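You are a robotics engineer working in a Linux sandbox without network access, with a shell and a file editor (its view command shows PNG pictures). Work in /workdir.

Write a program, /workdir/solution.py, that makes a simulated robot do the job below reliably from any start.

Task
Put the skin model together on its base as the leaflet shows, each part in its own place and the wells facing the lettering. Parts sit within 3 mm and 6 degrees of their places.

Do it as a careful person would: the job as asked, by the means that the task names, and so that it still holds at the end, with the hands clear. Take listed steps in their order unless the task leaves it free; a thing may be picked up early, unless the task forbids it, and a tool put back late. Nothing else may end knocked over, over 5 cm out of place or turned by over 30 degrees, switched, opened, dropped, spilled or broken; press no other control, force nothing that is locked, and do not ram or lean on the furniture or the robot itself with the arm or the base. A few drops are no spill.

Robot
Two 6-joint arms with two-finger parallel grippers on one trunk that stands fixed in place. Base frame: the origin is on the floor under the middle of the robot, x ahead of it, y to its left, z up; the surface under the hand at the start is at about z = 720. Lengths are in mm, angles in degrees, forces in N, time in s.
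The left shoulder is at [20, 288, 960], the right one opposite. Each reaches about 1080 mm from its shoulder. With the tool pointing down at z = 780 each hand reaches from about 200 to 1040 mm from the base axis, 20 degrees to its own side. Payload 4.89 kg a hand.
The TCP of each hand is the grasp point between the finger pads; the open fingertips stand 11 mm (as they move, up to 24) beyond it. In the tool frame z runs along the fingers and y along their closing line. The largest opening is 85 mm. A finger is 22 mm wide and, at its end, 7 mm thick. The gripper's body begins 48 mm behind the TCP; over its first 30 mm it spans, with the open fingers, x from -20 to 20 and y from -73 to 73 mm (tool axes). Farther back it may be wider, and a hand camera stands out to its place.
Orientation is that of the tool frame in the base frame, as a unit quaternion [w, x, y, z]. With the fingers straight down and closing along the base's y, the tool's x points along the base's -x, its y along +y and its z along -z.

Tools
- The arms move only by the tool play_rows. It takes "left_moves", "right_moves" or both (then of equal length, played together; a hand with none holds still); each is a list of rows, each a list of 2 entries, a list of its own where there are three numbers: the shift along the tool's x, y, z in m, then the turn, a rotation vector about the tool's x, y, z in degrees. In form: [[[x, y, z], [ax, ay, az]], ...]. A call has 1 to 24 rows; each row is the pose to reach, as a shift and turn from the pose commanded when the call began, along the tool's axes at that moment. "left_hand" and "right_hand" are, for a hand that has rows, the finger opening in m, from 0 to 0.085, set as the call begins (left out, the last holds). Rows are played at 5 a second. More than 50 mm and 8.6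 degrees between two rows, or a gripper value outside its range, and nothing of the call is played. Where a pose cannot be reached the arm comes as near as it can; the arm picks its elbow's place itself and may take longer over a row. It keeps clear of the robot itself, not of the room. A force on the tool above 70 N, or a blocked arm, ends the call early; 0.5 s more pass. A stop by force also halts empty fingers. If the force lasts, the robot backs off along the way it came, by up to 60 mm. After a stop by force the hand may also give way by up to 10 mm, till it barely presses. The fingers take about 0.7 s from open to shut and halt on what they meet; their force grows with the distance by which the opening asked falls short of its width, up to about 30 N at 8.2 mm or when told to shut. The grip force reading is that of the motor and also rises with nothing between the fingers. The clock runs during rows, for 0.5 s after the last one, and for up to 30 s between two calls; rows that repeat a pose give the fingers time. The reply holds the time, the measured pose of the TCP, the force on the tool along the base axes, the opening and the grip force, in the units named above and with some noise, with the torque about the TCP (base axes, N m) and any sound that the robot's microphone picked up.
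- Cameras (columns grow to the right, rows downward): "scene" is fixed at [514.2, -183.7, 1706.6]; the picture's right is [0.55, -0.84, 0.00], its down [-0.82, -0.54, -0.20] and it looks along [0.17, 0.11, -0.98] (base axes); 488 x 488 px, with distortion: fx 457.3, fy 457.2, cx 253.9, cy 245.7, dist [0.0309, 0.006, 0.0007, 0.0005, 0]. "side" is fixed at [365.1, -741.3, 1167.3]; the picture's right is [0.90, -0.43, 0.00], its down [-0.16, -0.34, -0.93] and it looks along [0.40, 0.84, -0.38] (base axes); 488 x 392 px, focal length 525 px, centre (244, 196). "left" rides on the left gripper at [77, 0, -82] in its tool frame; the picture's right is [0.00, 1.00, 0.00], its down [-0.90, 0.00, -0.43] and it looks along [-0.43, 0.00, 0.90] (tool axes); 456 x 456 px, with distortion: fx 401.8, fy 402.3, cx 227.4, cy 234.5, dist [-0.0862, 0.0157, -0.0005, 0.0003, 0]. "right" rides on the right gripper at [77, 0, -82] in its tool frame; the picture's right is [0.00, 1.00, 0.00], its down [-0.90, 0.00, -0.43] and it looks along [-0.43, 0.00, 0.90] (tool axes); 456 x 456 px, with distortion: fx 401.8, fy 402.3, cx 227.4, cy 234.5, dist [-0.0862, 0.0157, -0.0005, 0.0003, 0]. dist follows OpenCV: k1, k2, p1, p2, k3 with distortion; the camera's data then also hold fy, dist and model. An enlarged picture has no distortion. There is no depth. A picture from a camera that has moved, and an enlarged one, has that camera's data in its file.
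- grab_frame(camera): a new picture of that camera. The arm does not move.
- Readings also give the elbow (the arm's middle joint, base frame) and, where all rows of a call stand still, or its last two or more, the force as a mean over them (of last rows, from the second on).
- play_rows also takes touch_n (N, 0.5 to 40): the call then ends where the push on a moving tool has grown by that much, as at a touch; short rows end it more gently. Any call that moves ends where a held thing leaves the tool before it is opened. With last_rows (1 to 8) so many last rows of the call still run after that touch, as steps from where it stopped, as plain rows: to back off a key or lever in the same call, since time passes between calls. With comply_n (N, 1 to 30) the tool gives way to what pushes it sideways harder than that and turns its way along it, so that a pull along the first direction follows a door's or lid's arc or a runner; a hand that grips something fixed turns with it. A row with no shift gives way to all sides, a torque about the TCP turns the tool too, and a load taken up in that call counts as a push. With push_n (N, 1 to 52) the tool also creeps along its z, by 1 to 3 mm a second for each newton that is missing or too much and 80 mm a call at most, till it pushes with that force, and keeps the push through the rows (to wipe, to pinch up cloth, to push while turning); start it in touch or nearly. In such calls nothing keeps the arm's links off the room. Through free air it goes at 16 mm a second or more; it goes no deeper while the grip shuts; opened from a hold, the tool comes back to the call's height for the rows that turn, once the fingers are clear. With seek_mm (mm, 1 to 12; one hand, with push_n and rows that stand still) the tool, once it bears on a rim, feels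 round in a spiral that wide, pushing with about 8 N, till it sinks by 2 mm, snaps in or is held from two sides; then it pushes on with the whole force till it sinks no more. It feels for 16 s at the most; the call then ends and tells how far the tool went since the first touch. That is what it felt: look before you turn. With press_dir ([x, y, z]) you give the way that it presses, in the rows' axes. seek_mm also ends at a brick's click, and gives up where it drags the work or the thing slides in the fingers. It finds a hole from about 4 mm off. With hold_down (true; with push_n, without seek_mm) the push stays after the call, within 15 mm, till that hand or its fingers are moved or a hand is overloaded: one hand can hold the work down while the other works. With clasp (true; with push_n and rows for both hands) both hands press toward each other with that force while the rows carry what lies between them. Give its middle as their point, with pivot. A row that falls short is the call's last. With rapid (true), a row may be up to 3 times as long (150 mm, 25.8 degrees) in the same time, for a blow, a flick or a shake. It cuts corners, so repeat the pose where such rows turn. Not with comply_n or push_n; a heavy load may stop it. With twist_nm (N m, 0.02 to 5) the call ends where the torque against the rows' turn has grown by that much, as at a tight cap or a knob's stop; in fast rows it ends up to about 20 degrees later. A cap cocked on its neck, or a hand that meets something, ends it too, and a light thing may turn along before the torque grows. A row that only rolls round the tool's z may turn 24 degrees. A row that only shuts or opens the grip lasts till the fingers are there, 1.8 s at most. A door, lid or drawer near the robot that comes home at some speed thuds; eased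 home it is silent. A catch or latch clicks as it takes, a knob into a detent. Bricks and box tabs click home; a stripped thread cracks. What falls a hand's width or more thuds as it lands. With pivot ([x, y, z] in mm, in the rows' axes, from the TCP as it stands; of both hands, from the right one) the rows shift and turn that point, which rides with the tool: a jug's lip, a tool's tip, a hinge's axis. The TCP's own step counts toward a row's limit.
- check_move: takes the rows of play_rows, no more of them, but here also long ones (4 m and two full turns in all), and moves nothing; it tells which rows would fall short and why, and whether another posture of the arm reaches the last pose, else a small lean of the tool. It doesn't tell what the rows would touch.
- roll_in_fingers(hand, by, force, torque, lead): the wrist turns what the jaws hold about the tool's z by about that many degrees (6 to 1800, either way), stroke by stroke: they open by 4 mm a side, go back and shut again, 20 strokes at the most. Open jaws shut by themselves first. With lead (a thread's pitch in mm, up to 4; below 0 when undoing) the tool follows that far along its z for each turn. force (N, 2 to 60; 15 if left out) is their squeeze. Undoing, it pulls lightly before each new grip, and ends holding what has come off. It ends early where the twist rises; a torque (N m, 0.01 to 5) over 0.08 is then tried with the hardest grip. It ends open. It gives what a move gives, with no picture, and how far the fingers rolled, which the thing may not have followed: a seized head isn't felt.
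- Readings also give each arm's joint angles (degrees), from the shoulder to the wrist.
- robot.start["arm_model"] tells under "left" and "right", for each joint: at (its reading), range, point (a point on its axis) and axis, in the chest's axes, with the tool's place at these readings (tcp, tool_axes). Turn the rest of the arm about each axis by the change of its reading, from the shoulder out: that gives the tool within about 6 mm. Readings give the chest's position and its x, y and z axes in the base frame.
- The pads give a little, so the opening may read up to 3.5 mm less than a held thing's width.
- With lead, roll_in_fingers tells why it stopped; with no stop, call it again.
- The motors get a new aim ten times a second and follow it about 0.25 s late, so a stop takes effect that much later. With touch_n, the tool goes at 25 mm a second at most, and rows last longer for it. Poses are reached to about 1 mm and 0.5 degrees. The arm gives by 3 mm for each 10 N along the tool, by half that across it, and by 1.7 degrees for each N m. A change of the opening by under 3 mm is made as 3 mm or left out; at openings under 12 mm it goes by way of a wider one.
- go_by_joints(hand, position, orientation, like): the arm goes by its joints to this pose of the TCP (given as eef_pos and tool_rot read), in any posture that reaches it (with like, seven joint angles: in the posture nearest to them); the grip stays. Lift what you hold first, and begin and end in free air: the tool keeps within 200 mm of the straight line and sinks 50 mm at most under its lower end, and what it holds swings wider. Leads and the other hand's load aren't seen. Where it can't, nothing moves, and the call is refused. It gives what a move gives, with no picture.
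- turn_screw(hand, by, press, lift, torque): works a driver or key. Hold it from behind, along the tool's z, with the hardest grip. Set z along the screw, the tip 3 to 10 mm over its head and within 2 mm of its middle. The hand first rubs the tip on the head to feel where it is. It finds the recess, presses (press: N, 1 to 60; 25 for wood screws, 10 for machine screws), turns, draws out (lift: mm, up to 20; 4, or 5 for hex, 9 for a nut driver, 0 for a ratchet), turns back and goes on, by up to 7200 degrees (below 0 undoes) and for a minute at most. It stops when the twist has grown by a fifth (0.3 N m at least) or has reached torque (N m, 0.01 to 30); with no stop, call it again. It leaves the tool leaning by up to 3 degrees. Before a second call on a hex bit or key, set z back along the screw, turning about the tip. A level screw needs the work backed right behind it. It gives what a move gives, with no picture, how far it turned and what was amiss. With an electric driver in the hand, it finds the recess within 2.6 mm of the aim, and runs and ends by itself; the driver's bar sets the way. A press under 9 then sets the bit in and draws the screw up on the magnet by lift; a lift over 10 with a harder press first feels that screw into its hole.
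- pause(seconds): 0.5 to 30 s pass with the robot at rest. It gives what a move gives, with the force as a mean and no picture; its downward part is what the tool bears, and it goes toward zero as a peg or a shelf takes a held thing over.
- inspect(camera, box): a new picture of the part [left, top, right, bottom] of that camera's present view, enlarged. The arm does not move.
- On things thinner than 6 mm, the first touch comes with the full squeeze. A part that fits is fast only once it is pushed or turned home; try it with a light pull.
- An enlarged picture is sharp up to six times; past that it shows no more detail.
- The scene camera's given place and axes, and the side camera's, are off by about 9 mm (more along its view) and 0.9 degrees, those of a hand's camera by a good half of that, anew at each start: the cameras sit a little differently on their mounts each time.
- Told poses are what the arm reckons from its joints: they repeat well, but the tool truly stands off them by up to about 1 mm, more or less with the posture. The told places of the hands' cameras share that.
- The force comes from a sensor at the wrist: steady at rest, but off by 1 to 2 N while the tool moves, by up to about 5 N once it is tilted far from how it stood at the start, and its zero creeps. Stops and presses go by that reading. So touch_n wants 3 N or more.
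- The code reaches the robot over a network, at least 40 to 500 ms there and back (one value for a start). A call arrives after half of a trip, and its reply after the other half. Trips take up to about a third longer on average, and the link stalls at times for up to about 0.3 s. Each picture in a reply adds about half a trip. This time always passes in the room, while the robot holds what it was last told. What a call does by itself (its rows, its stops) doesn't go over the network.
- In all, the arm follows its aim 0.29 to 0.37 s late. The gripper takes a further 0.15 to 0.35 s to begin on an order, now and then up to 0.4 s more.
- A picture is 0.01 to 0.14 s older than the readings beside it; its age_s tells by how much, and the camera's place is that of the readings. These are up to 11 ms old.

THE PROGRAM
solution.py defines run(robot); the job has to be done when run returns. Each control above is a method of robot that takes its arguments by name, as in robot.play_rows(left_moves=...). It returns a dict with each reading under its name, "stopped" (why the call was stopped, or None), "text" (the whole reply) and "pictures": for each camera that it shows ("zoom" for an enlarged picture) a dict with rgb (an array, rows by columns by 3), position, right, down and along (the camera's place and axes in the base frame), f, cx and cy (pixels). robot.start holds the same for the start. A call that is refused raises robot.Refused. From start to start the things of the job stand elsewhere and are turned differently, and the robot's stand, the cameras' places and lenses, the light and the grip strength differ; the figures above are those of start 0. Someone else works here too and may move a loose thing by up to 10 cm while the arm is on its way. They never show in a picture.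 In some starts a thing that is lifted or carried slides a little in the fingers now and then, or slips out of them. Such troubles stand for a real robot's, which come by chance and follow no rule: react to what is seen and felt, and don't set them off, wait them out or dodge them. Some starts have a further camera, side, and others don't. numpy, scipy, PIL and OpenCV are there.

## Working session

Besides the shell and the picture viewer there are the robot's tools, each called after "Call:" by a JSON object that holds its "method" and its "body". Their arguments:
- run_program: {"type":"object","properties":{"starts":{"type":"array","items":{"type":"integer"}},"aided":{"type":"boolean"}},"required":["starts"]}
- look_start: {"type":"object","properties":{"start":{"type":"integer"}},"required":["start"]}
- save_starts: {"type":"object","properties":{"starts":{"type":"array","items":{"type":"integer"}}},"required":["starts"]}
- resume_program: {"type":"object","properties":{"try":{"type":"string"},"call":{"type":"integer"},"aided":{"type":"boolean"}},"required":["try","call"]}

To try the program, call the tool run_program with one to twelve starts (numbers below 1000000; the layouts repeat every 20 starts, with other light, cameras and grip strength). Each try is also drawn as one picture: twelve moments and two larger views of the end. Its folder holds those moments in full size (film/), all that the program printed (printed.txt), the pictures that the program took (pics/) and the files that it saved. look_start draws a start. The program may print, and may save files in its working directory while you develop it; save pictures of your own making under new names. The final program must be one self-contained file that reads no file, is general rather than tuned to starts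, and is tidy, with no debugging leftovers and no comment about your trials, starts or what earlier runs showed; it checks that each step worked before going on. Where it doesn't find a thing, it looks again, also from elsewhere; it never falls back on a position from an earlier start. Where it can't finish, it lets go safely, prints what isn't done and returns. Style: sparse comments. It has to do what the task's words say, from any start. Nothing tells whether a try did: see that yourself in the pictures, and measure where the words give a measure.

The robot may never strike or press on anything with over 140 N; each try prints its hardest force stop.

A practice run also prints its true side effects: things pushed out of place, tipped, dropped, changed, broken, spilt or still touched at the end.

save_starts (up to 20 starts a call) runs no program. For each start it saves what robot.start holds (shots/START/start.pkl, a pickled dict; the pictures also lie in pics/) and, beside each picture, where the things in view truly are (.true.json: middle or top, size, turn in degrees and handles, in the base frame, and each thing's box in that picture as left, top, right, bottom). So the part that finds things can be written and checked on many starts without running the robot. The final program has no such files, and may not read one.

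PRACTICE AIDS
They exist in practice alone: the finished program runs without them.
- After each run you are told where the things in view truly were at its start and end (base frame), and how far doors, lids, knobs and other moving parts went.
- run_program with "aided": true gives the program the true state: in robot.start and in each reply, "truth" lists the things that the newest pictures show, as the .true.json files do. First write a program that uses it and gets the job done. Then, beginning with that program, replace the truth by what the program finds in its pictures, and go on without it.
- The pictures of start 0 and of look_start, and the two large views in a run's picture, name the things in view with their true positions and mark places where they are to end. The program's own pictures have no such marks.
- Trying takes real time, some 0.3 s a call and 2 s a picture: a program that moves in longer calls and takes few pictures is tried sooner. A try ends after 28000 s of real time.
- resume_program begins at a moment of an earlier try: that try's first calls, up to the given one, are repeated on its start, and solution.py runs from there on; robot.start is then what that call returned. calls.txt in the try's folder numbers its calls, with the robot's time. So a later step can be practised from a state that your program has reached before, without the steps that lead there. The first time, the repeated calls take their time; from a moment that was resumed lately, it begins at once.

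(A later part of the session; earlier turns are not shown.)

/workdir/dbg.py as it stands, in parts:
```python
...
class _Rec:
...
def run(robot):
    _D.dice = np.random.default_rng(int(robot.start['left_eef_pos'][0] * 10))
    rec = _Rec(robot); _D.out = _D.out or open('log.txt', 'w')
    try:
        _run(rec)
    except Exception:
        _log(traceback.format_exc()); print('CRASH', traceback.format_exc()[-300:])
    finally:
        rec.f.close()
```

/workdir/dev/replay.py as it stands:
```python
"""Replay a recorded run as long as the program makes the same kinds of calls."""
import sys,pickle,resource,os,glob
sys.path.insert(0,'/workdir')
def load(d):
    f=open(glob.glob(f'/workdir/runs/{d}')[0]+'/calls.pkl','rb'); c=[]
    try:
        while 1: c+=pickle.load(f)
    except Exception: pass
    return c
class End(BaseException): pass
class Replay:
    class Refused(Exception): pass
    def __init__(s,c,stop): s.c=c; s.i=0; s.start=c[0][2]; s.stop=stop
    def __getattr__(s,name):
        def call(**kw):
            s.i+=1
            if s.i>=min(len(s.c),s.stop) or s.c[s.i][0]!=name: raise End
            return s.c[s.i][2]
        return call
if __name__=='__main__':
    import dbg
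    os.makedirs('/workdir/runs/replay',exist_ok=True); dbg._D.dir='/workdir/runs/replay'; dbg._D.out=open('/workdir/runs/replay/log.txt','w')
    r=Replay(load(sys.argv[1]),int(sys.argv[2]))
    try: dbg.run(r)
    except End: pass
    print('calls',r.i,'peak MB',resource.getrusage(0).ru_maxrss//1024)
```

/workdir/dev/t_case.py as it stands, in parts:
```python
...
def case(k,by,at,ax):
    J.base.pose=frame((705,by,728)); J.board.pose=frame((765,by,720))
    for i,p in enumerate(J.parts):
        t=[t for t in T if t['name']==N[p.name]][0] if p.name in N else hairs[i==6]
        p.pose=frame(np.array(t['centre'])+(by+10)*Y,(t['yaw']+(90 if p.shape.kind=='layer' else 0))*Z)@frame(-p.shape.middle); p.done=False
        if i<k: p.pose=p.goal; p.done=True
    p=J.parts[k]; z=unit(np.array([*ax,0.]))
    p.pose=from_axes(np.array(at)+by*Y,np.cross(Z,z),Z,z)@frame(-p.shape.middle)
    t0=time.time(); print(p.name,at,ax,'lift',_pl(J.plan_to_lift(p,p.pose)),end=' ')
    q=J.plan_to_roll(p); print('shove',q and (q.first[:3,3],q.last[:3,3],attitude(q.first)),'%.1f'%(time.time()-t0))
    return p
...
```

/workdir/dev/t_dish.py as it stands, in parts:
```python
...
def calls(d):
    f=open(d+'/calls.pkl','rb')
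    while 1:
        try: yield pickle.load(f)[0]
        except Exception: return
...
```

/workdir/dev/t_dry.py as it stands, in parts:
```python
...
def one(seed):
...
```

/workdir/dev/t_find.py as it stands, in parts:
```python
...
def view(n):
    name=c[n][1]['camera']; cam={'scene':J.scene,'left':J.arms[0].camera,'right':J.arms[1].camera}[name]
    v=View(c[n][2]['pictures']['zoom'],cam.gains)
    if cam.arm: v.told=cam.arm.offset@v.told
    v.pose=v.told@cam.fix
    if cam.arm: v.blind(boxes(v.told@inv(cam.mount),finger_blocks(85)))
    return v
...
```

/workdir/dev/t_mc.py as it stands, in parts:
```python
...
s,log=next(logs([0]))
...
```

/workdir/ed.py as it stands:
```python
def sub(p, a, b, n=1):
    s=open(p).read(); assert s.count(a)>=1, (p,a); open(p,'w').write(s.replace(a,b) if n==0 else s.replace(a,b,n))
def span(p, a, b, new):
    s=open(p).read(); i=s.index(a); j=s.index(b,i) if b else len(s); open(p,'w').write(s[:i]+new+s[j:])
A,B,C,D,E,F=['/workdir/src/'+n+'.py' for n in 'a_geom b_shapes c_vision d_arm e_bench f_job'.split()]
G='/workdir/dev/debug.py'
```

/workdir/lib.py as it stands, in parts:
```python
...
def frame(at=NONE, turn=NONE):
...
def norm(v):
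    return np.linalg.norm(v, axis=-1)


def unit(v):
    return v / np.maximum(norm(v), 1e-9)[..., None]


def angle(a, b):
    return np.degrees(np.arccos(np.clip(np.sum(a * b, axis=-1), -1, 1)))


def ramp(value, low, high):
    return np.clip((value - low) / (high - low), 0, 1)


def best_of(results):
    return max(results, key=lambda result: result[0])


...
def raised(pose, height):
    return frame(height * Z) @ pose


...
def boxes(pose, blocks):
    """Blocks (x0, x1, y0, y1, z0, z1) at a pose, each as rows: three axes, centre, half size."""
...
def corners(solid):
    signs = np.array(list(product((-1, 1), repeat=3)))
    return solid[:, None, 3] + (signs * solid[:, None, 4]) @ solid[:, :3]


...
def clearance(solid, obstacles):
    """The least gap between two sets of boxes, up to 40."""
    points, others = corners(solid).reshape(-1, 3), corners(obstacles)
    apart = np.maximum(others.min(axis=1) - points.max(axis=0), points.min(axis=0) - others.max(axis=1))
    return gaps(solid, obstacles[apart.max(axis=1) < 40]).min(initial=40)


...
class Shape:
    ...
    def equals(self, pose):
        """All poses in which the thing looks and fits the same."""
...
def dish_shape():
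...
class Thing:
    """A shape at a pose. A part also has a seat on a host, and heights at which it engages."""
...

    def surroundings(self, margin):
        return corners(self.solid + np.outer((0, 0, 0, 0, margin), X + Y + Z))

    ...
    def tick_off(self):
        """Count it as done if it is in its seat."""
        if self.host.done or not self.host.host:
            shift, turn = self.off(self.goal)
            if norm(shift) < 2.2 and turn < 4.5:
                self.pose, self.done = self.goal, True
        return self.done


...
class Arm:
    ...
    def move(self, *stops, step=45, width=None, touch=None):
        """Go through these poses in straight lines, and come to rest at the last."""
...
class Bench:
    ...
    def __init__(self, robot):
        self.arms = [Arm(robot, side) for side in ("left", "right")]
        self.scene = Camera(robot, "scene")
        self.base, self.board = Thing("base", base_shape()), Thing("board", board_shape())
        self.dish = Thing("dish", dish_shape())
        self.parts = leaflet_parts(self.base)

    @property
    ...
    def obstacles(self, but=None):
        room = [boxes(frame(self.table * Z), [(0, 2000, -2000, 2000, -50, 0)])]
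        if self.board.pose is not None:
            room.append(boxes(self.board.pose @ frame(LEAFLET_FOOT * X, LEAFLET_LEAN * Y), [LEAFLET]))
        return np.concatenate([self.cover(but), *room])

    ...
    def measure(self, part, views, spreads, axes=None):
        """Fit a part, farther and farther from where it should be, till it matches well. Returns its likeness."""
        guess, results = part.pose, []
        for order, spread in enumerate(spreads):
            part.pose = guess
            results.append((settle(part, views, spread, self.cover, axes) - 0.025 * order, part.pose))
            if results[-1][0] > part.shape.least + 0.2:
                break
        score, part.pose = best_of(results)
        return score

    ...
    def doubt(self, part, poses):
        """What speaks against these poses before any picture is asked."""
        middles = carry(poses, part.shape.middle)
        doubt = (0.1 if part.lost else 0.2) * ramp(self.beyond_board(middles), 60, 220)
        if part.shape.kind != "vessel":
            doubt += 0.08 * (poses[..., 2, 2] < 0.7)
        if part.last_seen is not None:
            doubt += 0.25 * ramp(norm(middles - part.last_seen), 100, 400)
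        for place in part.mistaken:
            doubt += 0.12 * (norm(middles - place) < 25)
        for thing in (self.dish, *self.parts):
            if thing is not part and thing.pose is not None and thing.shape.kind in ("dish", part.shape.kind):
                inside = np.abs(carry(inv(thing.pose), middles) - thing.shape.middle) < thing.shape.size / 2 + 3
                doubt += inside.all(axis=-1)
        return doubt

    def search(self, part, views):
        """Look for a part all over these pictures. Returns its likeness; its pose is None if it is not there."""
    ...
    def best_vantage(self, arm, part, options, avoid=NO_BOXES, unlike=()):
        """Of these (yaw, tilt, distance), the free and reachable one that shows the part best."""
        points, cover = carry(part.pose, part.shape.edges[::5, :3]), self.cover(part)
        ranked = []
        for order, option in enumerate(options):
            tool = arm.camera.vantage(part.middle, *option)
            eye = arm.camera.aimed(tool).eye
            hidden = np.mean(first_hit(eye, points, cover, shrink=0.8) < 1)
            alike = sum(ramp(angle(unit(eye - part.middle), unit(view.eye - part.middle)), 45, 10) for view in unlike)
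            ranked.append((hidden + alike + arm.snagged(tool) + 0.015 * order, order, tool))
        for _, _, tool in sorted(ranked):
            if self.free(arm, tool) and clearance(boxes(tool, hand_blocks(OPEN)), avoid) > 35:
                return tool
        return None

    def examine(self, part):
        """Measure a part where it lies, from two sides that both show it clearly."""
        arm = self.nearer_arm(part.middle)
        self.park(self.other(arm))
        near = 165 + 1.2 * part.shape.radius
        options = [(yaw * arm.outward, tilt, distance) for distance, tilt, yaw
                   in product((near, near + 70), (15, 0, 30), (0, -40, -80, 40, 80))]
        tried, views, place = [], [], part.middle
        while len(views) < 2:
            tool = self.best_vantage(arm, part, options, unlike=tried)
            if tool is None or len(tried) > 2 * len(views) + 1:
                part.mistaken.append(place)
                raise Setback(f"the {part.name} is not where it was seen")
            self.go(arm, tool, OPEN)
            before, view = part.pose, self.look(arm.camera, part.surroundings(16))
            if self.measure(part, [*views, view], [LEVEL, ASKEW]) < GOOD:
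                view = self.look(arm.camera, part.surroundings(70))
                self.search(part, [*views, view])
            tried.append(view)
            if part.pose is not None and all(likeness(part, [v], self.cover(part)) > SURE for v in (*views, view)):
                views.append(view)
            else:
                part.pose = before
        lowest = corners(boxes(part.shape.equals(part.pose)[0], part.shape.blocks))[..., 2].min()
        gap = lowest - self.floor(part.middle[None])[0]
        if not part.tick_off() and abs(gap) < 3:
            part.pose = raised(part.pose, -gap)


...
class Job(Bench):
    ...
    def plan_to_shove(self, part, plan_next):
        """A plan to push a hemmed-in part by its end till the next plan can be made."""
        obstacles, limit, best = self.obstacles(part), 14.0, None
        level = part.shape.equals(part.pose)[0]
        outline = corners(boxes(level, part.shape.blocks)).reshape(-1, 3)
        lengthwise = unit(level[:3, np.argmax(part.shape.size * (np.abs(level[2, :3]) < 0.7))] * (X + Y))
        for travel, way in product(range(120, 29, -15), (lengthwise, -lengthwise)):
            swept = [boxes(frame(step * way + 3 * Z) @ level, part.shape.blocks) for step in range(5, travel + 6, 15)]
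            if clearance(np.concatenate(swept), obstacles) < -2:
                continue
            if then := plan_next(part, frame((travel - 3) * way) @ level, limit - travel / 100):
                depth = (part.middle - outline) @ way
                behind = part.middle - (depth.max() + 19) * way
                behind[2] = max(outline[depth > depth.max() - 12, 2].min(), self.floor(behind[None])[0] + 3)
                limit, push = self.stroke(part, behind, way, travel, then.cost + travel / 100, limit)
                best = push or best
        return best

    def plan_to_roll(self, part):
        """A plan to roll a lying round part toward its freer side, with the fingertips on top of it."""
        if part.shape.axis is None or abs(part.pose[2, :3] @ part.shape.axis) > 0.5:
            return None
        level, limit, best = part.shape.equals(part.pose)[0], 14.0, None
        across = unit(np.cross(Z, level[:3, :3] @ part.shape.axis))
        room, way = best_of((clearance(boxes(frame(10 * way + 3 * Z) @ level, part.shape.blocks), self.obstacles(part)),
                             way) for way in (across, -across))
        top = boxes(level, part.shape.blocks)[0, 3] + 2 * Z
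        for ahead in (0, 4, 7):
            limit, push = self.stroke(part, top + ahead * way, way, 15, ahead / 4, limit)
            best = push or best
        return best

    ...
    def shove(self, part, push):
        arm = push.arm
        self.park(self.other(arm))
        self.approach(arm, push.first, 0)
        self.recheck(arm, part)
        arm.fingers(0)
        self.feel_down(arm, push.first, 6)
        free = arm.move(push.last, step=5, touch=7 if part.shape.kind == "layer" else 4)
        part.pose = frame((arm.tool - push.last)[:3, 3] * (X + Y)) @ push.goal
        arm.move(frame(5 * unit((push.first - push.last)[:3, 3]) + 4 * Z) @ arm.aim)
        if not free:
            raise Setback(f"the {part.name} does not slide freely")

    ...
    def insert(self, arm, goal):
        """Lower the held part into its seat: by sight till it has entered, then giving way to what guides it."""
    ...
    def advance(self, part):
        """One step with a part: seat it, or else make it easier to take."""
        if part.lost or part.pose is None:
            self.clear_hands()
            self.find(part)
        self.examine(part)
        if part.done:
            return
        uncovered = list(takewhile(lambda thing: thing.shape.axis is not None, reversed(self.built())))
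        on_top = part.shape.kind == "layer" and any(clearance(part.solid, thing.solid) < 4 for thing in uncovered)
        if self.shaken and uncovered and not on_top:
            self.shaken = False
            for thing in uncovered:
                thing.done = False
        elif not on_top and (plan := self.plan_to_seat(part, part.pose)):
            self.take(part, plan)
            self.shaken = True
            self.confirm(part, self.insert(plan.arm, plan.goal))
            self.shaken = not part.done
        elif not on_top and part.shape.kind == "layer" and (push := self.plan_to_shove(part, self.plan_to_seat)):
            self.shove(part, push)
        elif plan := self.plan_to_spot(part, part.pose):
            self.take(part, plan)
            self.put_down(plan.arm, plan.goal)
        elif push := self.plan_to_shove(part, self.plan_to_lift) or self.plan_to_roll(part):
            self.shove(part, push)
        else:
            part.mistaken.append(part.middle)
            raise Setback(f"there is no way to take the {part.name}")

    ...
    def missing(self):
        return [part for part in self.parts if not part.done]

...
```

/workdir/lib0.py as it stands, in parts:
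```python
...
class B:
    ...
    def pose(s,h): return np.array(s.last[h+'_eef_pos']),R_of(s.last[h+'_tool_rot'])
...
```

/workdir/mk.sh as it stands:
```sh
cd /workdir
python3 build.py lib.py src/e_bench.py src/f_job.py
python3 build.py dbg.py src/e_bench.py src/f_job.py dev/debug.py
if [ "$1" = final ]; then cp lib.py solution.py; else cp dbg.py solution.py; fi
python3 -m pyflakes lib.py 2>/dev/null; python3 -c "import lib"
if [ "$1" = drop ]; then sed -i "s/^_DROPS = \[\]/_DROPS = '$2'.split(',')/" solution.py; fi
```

```bash
cd /workdir; cat > q.sh <<'EOF'
#!/bin/sh
# q.sh run pattern count [nth]: compact log lines after the nth match
awk -v p="$2" -v n=$3 -v k=${4:-1} '$0~p{c++} c>=k && n-->0' runs/$1/log.txt | sed 's/np.float[0-9]*//g; s/array//g; s/  */ /g; s/\[ /[/g; s/ \]/]/g; s/ cpu.*//; s/ true yaw.*tilt/ t/; s/ [0-9]*s\]/]/; s/moved \[[^]]*\] //; s/ y-axis \[[^]]*\]//; s/z-axis/z/; s/ ending//; s/sweat //; s/stopped in row \([0-9]*\) ([a-z]* hand): the force on the tool changed.*/TOUCH\1/; s/\.\([] ,]\)/\1/g' | cut -c1-130
EOF
chmod +x q.sh; ./q.sh 022_start80 "DROP epi" 13; echo; ./q.sh 022_start89 "DROP nerve" 14; echo; ./q.sh 022_start92 "right hair slipped" 16; cat /tmp/dry/a.txt
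```

```text
[502] TEST DROP epidermis [704.4 -9.7 882.1]
[503] SETBACK test drop of the epidermis
[510] search epidermis 0.63 (([613 , 84.3, 748.6]), (-0.0)) err [-92 94.3 -69.4] t 0
[513] search epidermis 0.61 (([608.2, 92.7, 748.5]), (-0.14)) err [-96.8 102.7 -69.5] t 0
[515] search epidermis 0.45 (([700.9, 89 , 758.9]), (-0.01)) err [-4.1 99 -59.1] t 0
[522] search epidermis 0.72 (([916.7, -6 , 768]), (0.46)) err [211.7 4 -50] t 0
[524] search epidermis 0.74 (([916.5, -6.1, 752.6]), (0.76)) err [211.5 3.9 -65.4] t 0
[526] search epidermis 0.79 (([933.9, -22.3, 724.1]), (0.71)) err [228.9 -12.3 -93.9] t 0
[530] examine epidermis 0.75 at [934.2 -22.6 724] z [43.6 0.7] err [229.2 -12.6 -94] t 0
[530] examine epidermis 0.79 at [952.4 -27.5 703.7] z [43.1 0] err [247.4 -17.5 -114.3] t 0
[531] search epidermis 0.80 (([956.6, -30.1, 699]), (0.73)) err [251.6 -20.1 -119] t 0
[533] examine epidermis 0.61 at [961.1 -30.1 694] z [42.8 -0.4] err [256.1 -20.1 -124] t 0
[533] examine epidermis 0.59 at [957.8 -30 697.7] z [42.9 -0.3] err [252.8 -20 -120.3] t 0

[242] TEST DROP nerve [683.9 75.1 856.4]
[243] SETBACK test drop of the nerve
[250] search nerve 0.70 (([684.8, 74.5, 832.5]), (0.87)) err [2.8 -1.5 24.5] t 162
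[252] examine nerve 0.67 at [681.1 75.6 829.2] z [-29.6 -11.7] err [-0.9 -0.4 21.2] t 162
[252] examine nerve 0.78 at [677.3 76.2 823.4] z [-64.6 1.9] err [-4.7 0.2 15.4] t 162
[253] search nerve 0.67 (([678.4, 75.8, 822.5]), (0.44)) err [-3.6 -0.2 14.5] t 162
[255] examine nerve 0.41 at [684.6 74.7 828.7] z [-25 -13.9] err [2.6 -1.3 20.7] t 162
[255] examine nerve 0.56 at [686.4 77 828] z [5.7 -12.4] err [4.4 1 20] t 162
[256] search nerve 0.64 (([684.1, 92.4, 840.8]), (0.89)) err [2.1 16.4 32.8] t 162
[256] SETBACK the nerve is not where it was seen
[263] search nerve 0.56 (([682.2, 68.9, 806.7]), (1.0)) err [0.2 -7.1 -1.3] t 162
[265] search nerve 0.40 (([682.5, 75.8, 808.8]), (1.0)) err [0.5 -0.2 0.8] t 162
[267] search nerve 0.56 (([684.3, 70.9, 803.9]), (1.0)) err [2.3 -5.1 -4.1] t 162
[274] search nerve 0.64 (([666.8, 67.2, 857.7]), (0.61)) err [-15.2 -8.8 49.7] t 162

[424] SETBACK the right hair slipped out of the fingers
[431] search right hair 0.84 (([643.7, -157.1, 735.9]), (0.01)) err [-2.3 -3.1 -2.1] t 104
[434] examine right hair 0.89 at [645.8 -156.3 739.6] z [-39.6 50.4] err [-0.2 -2.3 1.6] t 104
[436] examine right hair 0.88 at [642.3 -155.5 742.9] z [-39.4 50.6] err [-3.7 -1.5 4.9] t 104
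[436] advance right hair done=False
[439] examine gland 0.92 at [681.8 3.6 810.4] z [-0.1 -0.1] err [-0.2 -0.4 -0.6] t 0
[441] examine gland 0.93 at [682.1 3.6 810.2] z [0.4 -0] err [0.1 -0.4 -0.8] t 0
[441] advance gland done=True (([0, 0, 0]), (0.0))
[444] examine nerve 0.85 at [681.9 -24 807.7] z [0.2 -0.2] err [-0.1 0 -0.3] t 0
[446] examine nerve 0.91 at [682 -24 807.6] z [0.4 -0.3] err [0 0 -0.4] t 0
[446] advance nerve done=True (([0, 0, 0]), (0.0))
[449] examine left hair 0.92 at [682.6 31.9 821.2] z [-0 -0.1] err [0.6 -0.1 -0.8] t 0
[451] examine left hair 0.93 at [682 31.9 821.9] z [0.1 -0.1] err [0 -0.1 -0.1] t 0
[451] advance left hair done=True (([0, 0, 0]), (0.0))
[455] examine right hair 0.90 at [641.6 -155.5 744] z [-38.8 51.1] err [-4.4 -1.5 6] t 104
[457] examine right hair 0.88 at [642.2 -155.6 743.4] z [-38.7 51.3] err [-3.8 -1.6 5.4] t 104
77 by 40.0 FAIL vein (array([ 685., -264.,  726.]), array([  0.,   0., -87.])) {'there is no way to take the vein': 7} 83s
84 by -60.0 FAIL fat layer (array([914.,  59., 741.]), array([  0.,   0., 177.])) {'there is no way to take the fat layer': 7} 16s
160 by 40.0 FAIL dermis (array([916.,  25., 746.]), array([  -0.,   -0., -179.])) {'there is no way to take the dermis': 7} 61s
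done 60 200 23 2112s
```

```bash
cd /workdir; ./q.sh 022_start92 "plan_to_spot right hair" 6; ./q.sh 022_start92 "right hair slipped" 9 2;  ./q.sh 022_start92 "DROP epi" 40 | grep -v examine; N=$(grep "recheck right hair" runs/022_start92/log.txt | sed -n 2p | sed 's/\[\([0-9]*\).*/\1/'); python3 - <<EOF
import cv2,numpy as np,glob
fs=['runs/022_start89/o255_examine.jpg','runs/022_start92/o457_examine.jpg',glob.glob('runs/022_start92/o${N}_recheck.jpg')[0],sorted(glob.glob('runs/022_start80/film/*.png'))[-1]]
ims=[cv2.imread(f) for f in fs[:3]]
cv2.imwrite('v/a.png',np.hstack([cv2.resize(i,None,fx=380/i.shape[0],fy=380/i.shape[0]) for i in ims]))
EOF
```

```text
[457] plan_to_spot right hair 5.3 right grip [0 -20.1 58] open 15.3 pick [-32.9 -26.3] -51 place [-25 43.3] 30 at [481.3 -167.7 71
[461] recheck right hair 0.57 at [642 -154.2 743.3] z [-37.8 52.1] err [-4 -0.2 5.3] t 104
[461] recheck right hair 0.70 at [643.7 -153.1 743.6] z [-33 56.9] err [-2.3 0.9 5.6] t 104
[461] SETBACK the right hair is no longer where it was
[468] search right hair 0.83 (([643.6, -157.1, 734.8]), (-0.0)) err [-2.4 -3.1 -3.2] t 104
[471] examine right hair 0.88 at [646.9 -156.3 738.7] z [-38.9 51] err [0.9 -2.3 0.7] t 104
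[923] SETBACK the right hair slipped out of the fingers
[930] search right hair 0.71 (([506.4, -232.5, 726.6]), (0.0)) err [-5.6 -4.5 -0.4] t 90
[933] examine right hair 0.90 at [509.9 -228.5 728.4] z [-1.2 -88.7] err [-2.1 -0.5 1.4] t 90
[935] examine right hair 0.92 at [512.1 -227.6 726] z [-1.3 -88.6] err [0.1 0.4 -1] t 90
[935] plan_to_seat right hair none
[935] plan_to_spot right hair 8.8 right grip [0 -20.1 58] open 15.3 pick [40.6 -0.9] 89 place [-25 43.3] 30 at [481.3 -167.7 719.6
[938] recheck right hair 0.92 at [512.3 -228.2 726.5] z [-1.7 -88.2] err [0.3 -0.2 -0.5] t 90
[941] play right [511.6, -252.3, 747.3] F [-1.7, 0.6, 0.6] w 15.5 
[942] play right [511.6, -252.3, 747.3] F [-1.7, 0.5, 0.7] w 4.5 
[1013] TEST DROP epidermis [801.6 95.5 836.9]
[1014] SETBACK test drop of the epidermis
[1021] search epidermis 0.94 (([798.5, 89.6, 749.9]), (1.0)) err [-4.5 -6.4 15.9] t 0
[1026] advance epidermis done=False
[1030] advance gland done=True (([0, 0, 0]), (0.0))
[1035] advance nerve done=True (([0, 0, 0]), (0.0))
[1040] advance left hair done=True (([0, 0, 0]), (0.0))
```

View /workdir/v/a.png

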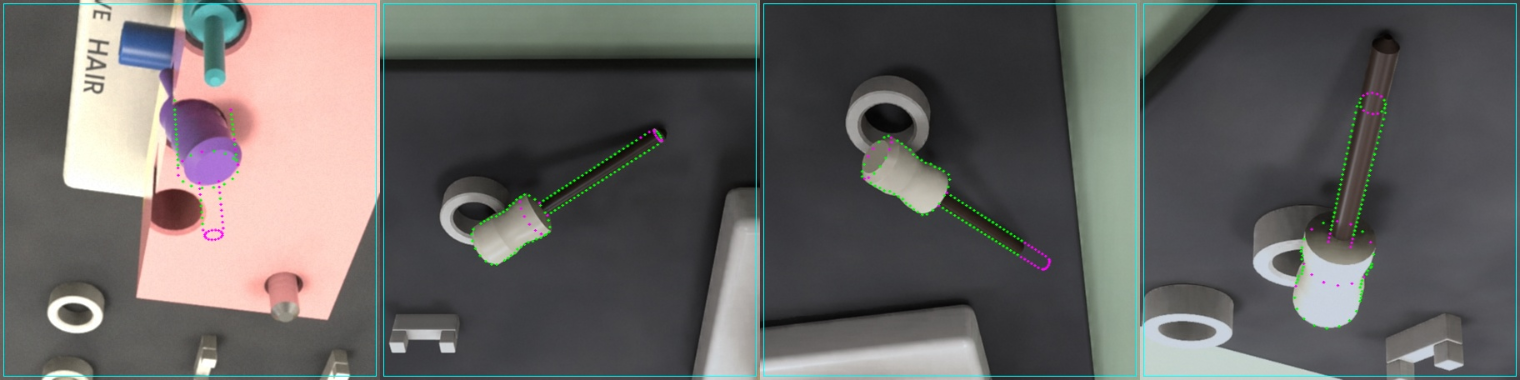

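```bash
cd /workdir && cat > /tmp/e.py <<'EOF'
from ed import *
sub(E,'''        self.dish = Thing("dish", dish_shape())
''','''        self.dish = Thing("dish", dish_shape())
        self.base.done = True
''')
sub(B,'if self.host.done or not self.host.host:','if self.host.done:')
sub(B,'self.pose, self.done = self.goal, True','self.pose, self.done, self.tries = self.goal, True, 0')
# second view from across the axis; other views after a setback
sub(E,'''        ranked = []
        for order, option in enumerate(options):''','''        ranked = []

        def bearing(eye):
            way = eye - part.middle
            return unit(way if part.shape.axis is None else np.cross(way, part.pose[:3, :3] @ part.shape.axis))

        for order, option in enumerate(options):''')
sub(E,'angle(unit(eye - part.middle), unit(view.eye - part.middle))','angle(bearing(eye), bearing(view.eye))')
sub(E,'(15, 0, 30), (0, -40, -80, 40, 80))]','(15, 0, 30), np.roll((-40, -80, 40, 80, 0), part.tries))]')
sub(E,'if results[-1][0] > part.shape.least + 0.2:','if results[-1][0] > (0.93 if part.lost else part.shape.least + 0.2):')
sub(E,'''        for place in part.mistaken:''','''        doubt += 0.3 * ramp(middles[..., 2], self.table, self.table - 10)
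        for place in part.mistaken:''')
# drag instead of roll
span(F,'    def plan_to_roll(','        for ahead in','''    def plan_to_drag(self, part):
        """A plan to drag or roll a part toward its freer side, with the fingertips on top of it."""
        level, limit, best = part.level(), 14.0, None
        across = np.cross(Z, part.lengthwise())
        _, way = best_of((clearance(boxes(frame(10 * way + 3 * Z) @ level, part.shape.blocks), self.obstacles(part)),
                          way) for way in (across, -across))
        body = corners(boxes(level, part.shape.blocks))[0]
        top = body.mean(axis=0) * (X + Y) + (body[:, 2].max() - 5) * Z
''')
sub(F,'self.plan_to_roll(part)','self.plan_to_drag(part)')
sub(F,'''        level = part.shape.equals(part.pose)[0]
        outline''','''        level, lengthwise = part.level(), part.lengthwise()
        outline''')
sub(F,'''        lengthwise = unit(level[:3, np.argmax(part.shape.size * (np.abs(level[2, :3]) < 0.7))] * (X + Y))
''','')
sub(E,'boxes(part.shape.equals(part.pose)[0], part.shape.blocks)','boxes(part.level(), part.shape.blocks)')
sub(B,'    def surroundings(','''    def level(self):
        """Its pose, spun so that the blocks of a round thing lie level."""
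        return self.shape.equals(self.pose)[0]

    def lengthwise(self):
        axes = self.level()[:3, :3].T
        return unit(axes[np.argmax(self.shape.size * (np.abs(axes[:, 2]) < 0.7))] * (X + Y))

    def surroundings(''')
sub(F,'''        free = arm.move(push.last, step=5''','''        last = raised(push.last, max(0, (arm.tool - push.first)[2, 3] - 3))
        free = arm.move(last, step=5''')
sub(G,'plan_to_roll','plan_to_drag',0)
sub('/workdir/dev/t_case.py','plan_to_roll','plan_to_drag',0)
EOF
PYTHONPATH=. python3 /tmp/e.py && sh mk.sh && cd dev && cat > /tmp/t.py <<'EOF'
import sys; sys.path.insert(0,'/workdir/dev')
from t_dry import *
for seed in map(int,sys.argv[1:]):
    J=one(seed); print(seed,J.steps)
    if J.missing(): 
        p=J.missing()[0]; print([(q.name,(q.middle-J.base.pose[1,3]*Y).round()) for q in J.parts if norm(q.middle-p.middle)<120])
EOF
(python3 /tmp/t.py 77 & python3 /tmp/t.py 84 160; wait) | sed 's/array//g'
```

```text
84 ['shove', 'take', 'take', 'take', 'take', 'take', 'take', 'take', 'take', 'shove', 'take']
160 ['take', 'take', 'take', 'shove', 'take', 'take', 'take', 'take', 'take', 'shove', 'take']
77 by 40.0 FAIL vein (([ 685., -264.,  726.]), ([  0.,   0., -87.])) {'there is no way to take the vein': 7} 76s
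77 ['take', 'take']
[('vein', ([ 685., -264.,  726.])), ('sweat gland', ([ 676., -281.,  743.])), ('right hair', ([ 659., -225.,  762.]))]
```

```bash
cd /workdir/dev && cat > t_track.py <<'EOF'
from replay import *
for run in sys.argv[2:]:
  for d in sorted(glob.glob(f'/workdir/runs/{run}*')):
    f=open(d+'/calls.pkl','rb'); last={}; out=[]; i=-1
    while 1:
        try: c=pickle.load(f)[0]; i+=1
        except Exception: break
        for t in (c[2].get('pictures') and c[2].get('truth')) or []:
            if sys.argv[1] in t['name'] and t['name'].startswith('model') and abs(t['centre'][2]-776)<2:
                k=t['centre'][0]
                if last.get(t['name'])!=k: out.append(f"{t['name'][6]}{i}:{k:.0f}"); last[t['name']]=k
    print(d[-11:],*out)
EOF
python3 t_track.py model 020 021 022; cd ..; ./q.sh 022_start90 "plan_to_seat artery" 10; grep "advance\|SETB\|DROP" runs/022_start90/log.txt | awk '{print $1,$3,$4,$5,$6}' | head -14 | tr '\n' ';'
```

```text
020_start80 a144:706 v173:706
020_start81 a97:705 v162:705
020_start83 a152:706 v215:705
020_start85 a118:706 v182:705 a201:705 v201:704
020_start87 a151:705 a198:706 v198:705
020_start91 a140:706 v205:705 v275:704 v390:705
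021_start77 a110:706 v139:705
021_start79 a95:705 v124:705
021_start82 a94:705 v124:706
021_start84 a116:705 v146:705 v674:704
021_start86 a101:705 v130:705
021_start88 a98:706 v127:706
022_start79 a95:705 v124:705 v173:704
022_start80 a85:711 a114:705 v143:706
022_start89 a116:705 v145:705
022_start90 a100:707 v129:705 a291:708
022_start92 a99:704 a128:705 v128:705 a404:704
022_start93 a96:705 v127:705
[79] plan_to_seat artery 1.5 left grip [0 0 26.3] open 20.0 pick [0 -0.2] 0 place [0 -0] 0 at [705 56.2 775.4]
[82] recheck artery 0.96 at [749.8 240 741] z [-0.2 -0] err [-0.2 -0 -1] t 0
[85] play left [749.9, 239.6, 761.3] F [0.5, 1.2, 0.5] w 20.4 
[86] play left [750.0, 239.7, 761.4] F [0.0, 0.8, 0.0] w 11.5 
[93] model fat layer 0.97 best 0.97 moved [-0 -0.1 -0]
[93] check_load artery 0.97 at [705.7 56.7 807.3] z [0.6 -0.1] err [-0.3 0.7 -0.7] t 1
[95] play left [705.9, 56.1, 800.5] F [0.9, 1.2, 0.7] w 11.5 TOUCH5
[101] model fat layer 0.97 best 0.97 moved [-0 -0 0]
[101] confirm artery 0.91 at [706.9 56.4 774.8] z [0 -0.1] err [-0.1 0.4 -1.2] t 23
[102] advance artery done=True (([0, 0, 0]), (0.0))
[74 advance fat layer done=True;[102 advance artery done=True (array([0.,;[131 advance vein done=True (array([0.,;[160 advance dermis done=True (array([0.,;[175 TEST DROP sweat gland;[176 SETBACK test drop of;[188 advance sweat gland done=True;[193 advance nerve ending done=False;[197 advance sweat gland done=True;[212 SETBACK the nerve ending;[234 SETBACK the nerve ending;[256 TEST DROP nerve ending;[257 SETBACK test drop of;[269 advance nerve ending done=False;
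```

```bash
cd /workdir; python3 - <<'EOF'
import glob,re,collections,numpy as np
S=collections.defaultdict(list)
for f in glob.glob('runs/01[7-9]*/log.txt')+glob.glob('runs/02*/log.txt'):
    for l in open(f):
        m=re.search(r'confirm ([a-z ]+) (\d\.\d\d).*moved \[([^]]*)\]',l)
        if m: S[m[1].replace('left ','').replace('right ','')].append(np.linalg.norm([float(x) for x in m[3].split()]))
for k,v in S.items(): print(k,len(v),np.round(np.median(v),1),np.round(sorted(v)[-6:],1))
EOF
```

```text
fat layer 38 0.8 [1.4 1.4 1.5 1.5 1.8 2. ]
artery 38 0.5 [0.8 0.9 0.9 1.2 1.4 1.9]
vein 39 0.5 [0.7 0.7 0.7 0.7 0.7 1. ]
dermis 35 0.4 [0.5 0.5 0.5 0.6 0.6 0.7]
sweat gland 35 0.5 [0.7 0.8 0.8 0.8 0.9 1.2]
nerve ending 32 0.5 [0.6 0.7 0.8 0.8 0.9 0.9]
hair 58 0.7 [1.  1.  1.  1.  1.1 1.3]
epidermis 28 0.4 [0.5 0.5 0.5 0.6 0.6 0.7]
```

```bash
cd /workdir; PYTHONPATH=. python3 - <<'EOF'
from ed import *
sub(B,'if norm(shift) < 2.2 and turn < 4.5:','if norm(shift) < (1.6 if self.shape.kind == "vessel" else 2.4) and turn < 4.5:')
sub(G,'''    rec = _Rec(robot);''','''    globals()['print'] = lambda *a, _p=print, **k: None if str(a[0]).startswith('Setback') else _p(*a, **k)
    rec = _Rec(robot);''')
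EOF
sh mk.sh drop "fat layer,vein,sweat gland,right hair,epidermis"; cd dev; nohup python3 t_dry.py 260 150 > /tmp/dry/b.txt 2>&1 &
```

```text
(no output)
```

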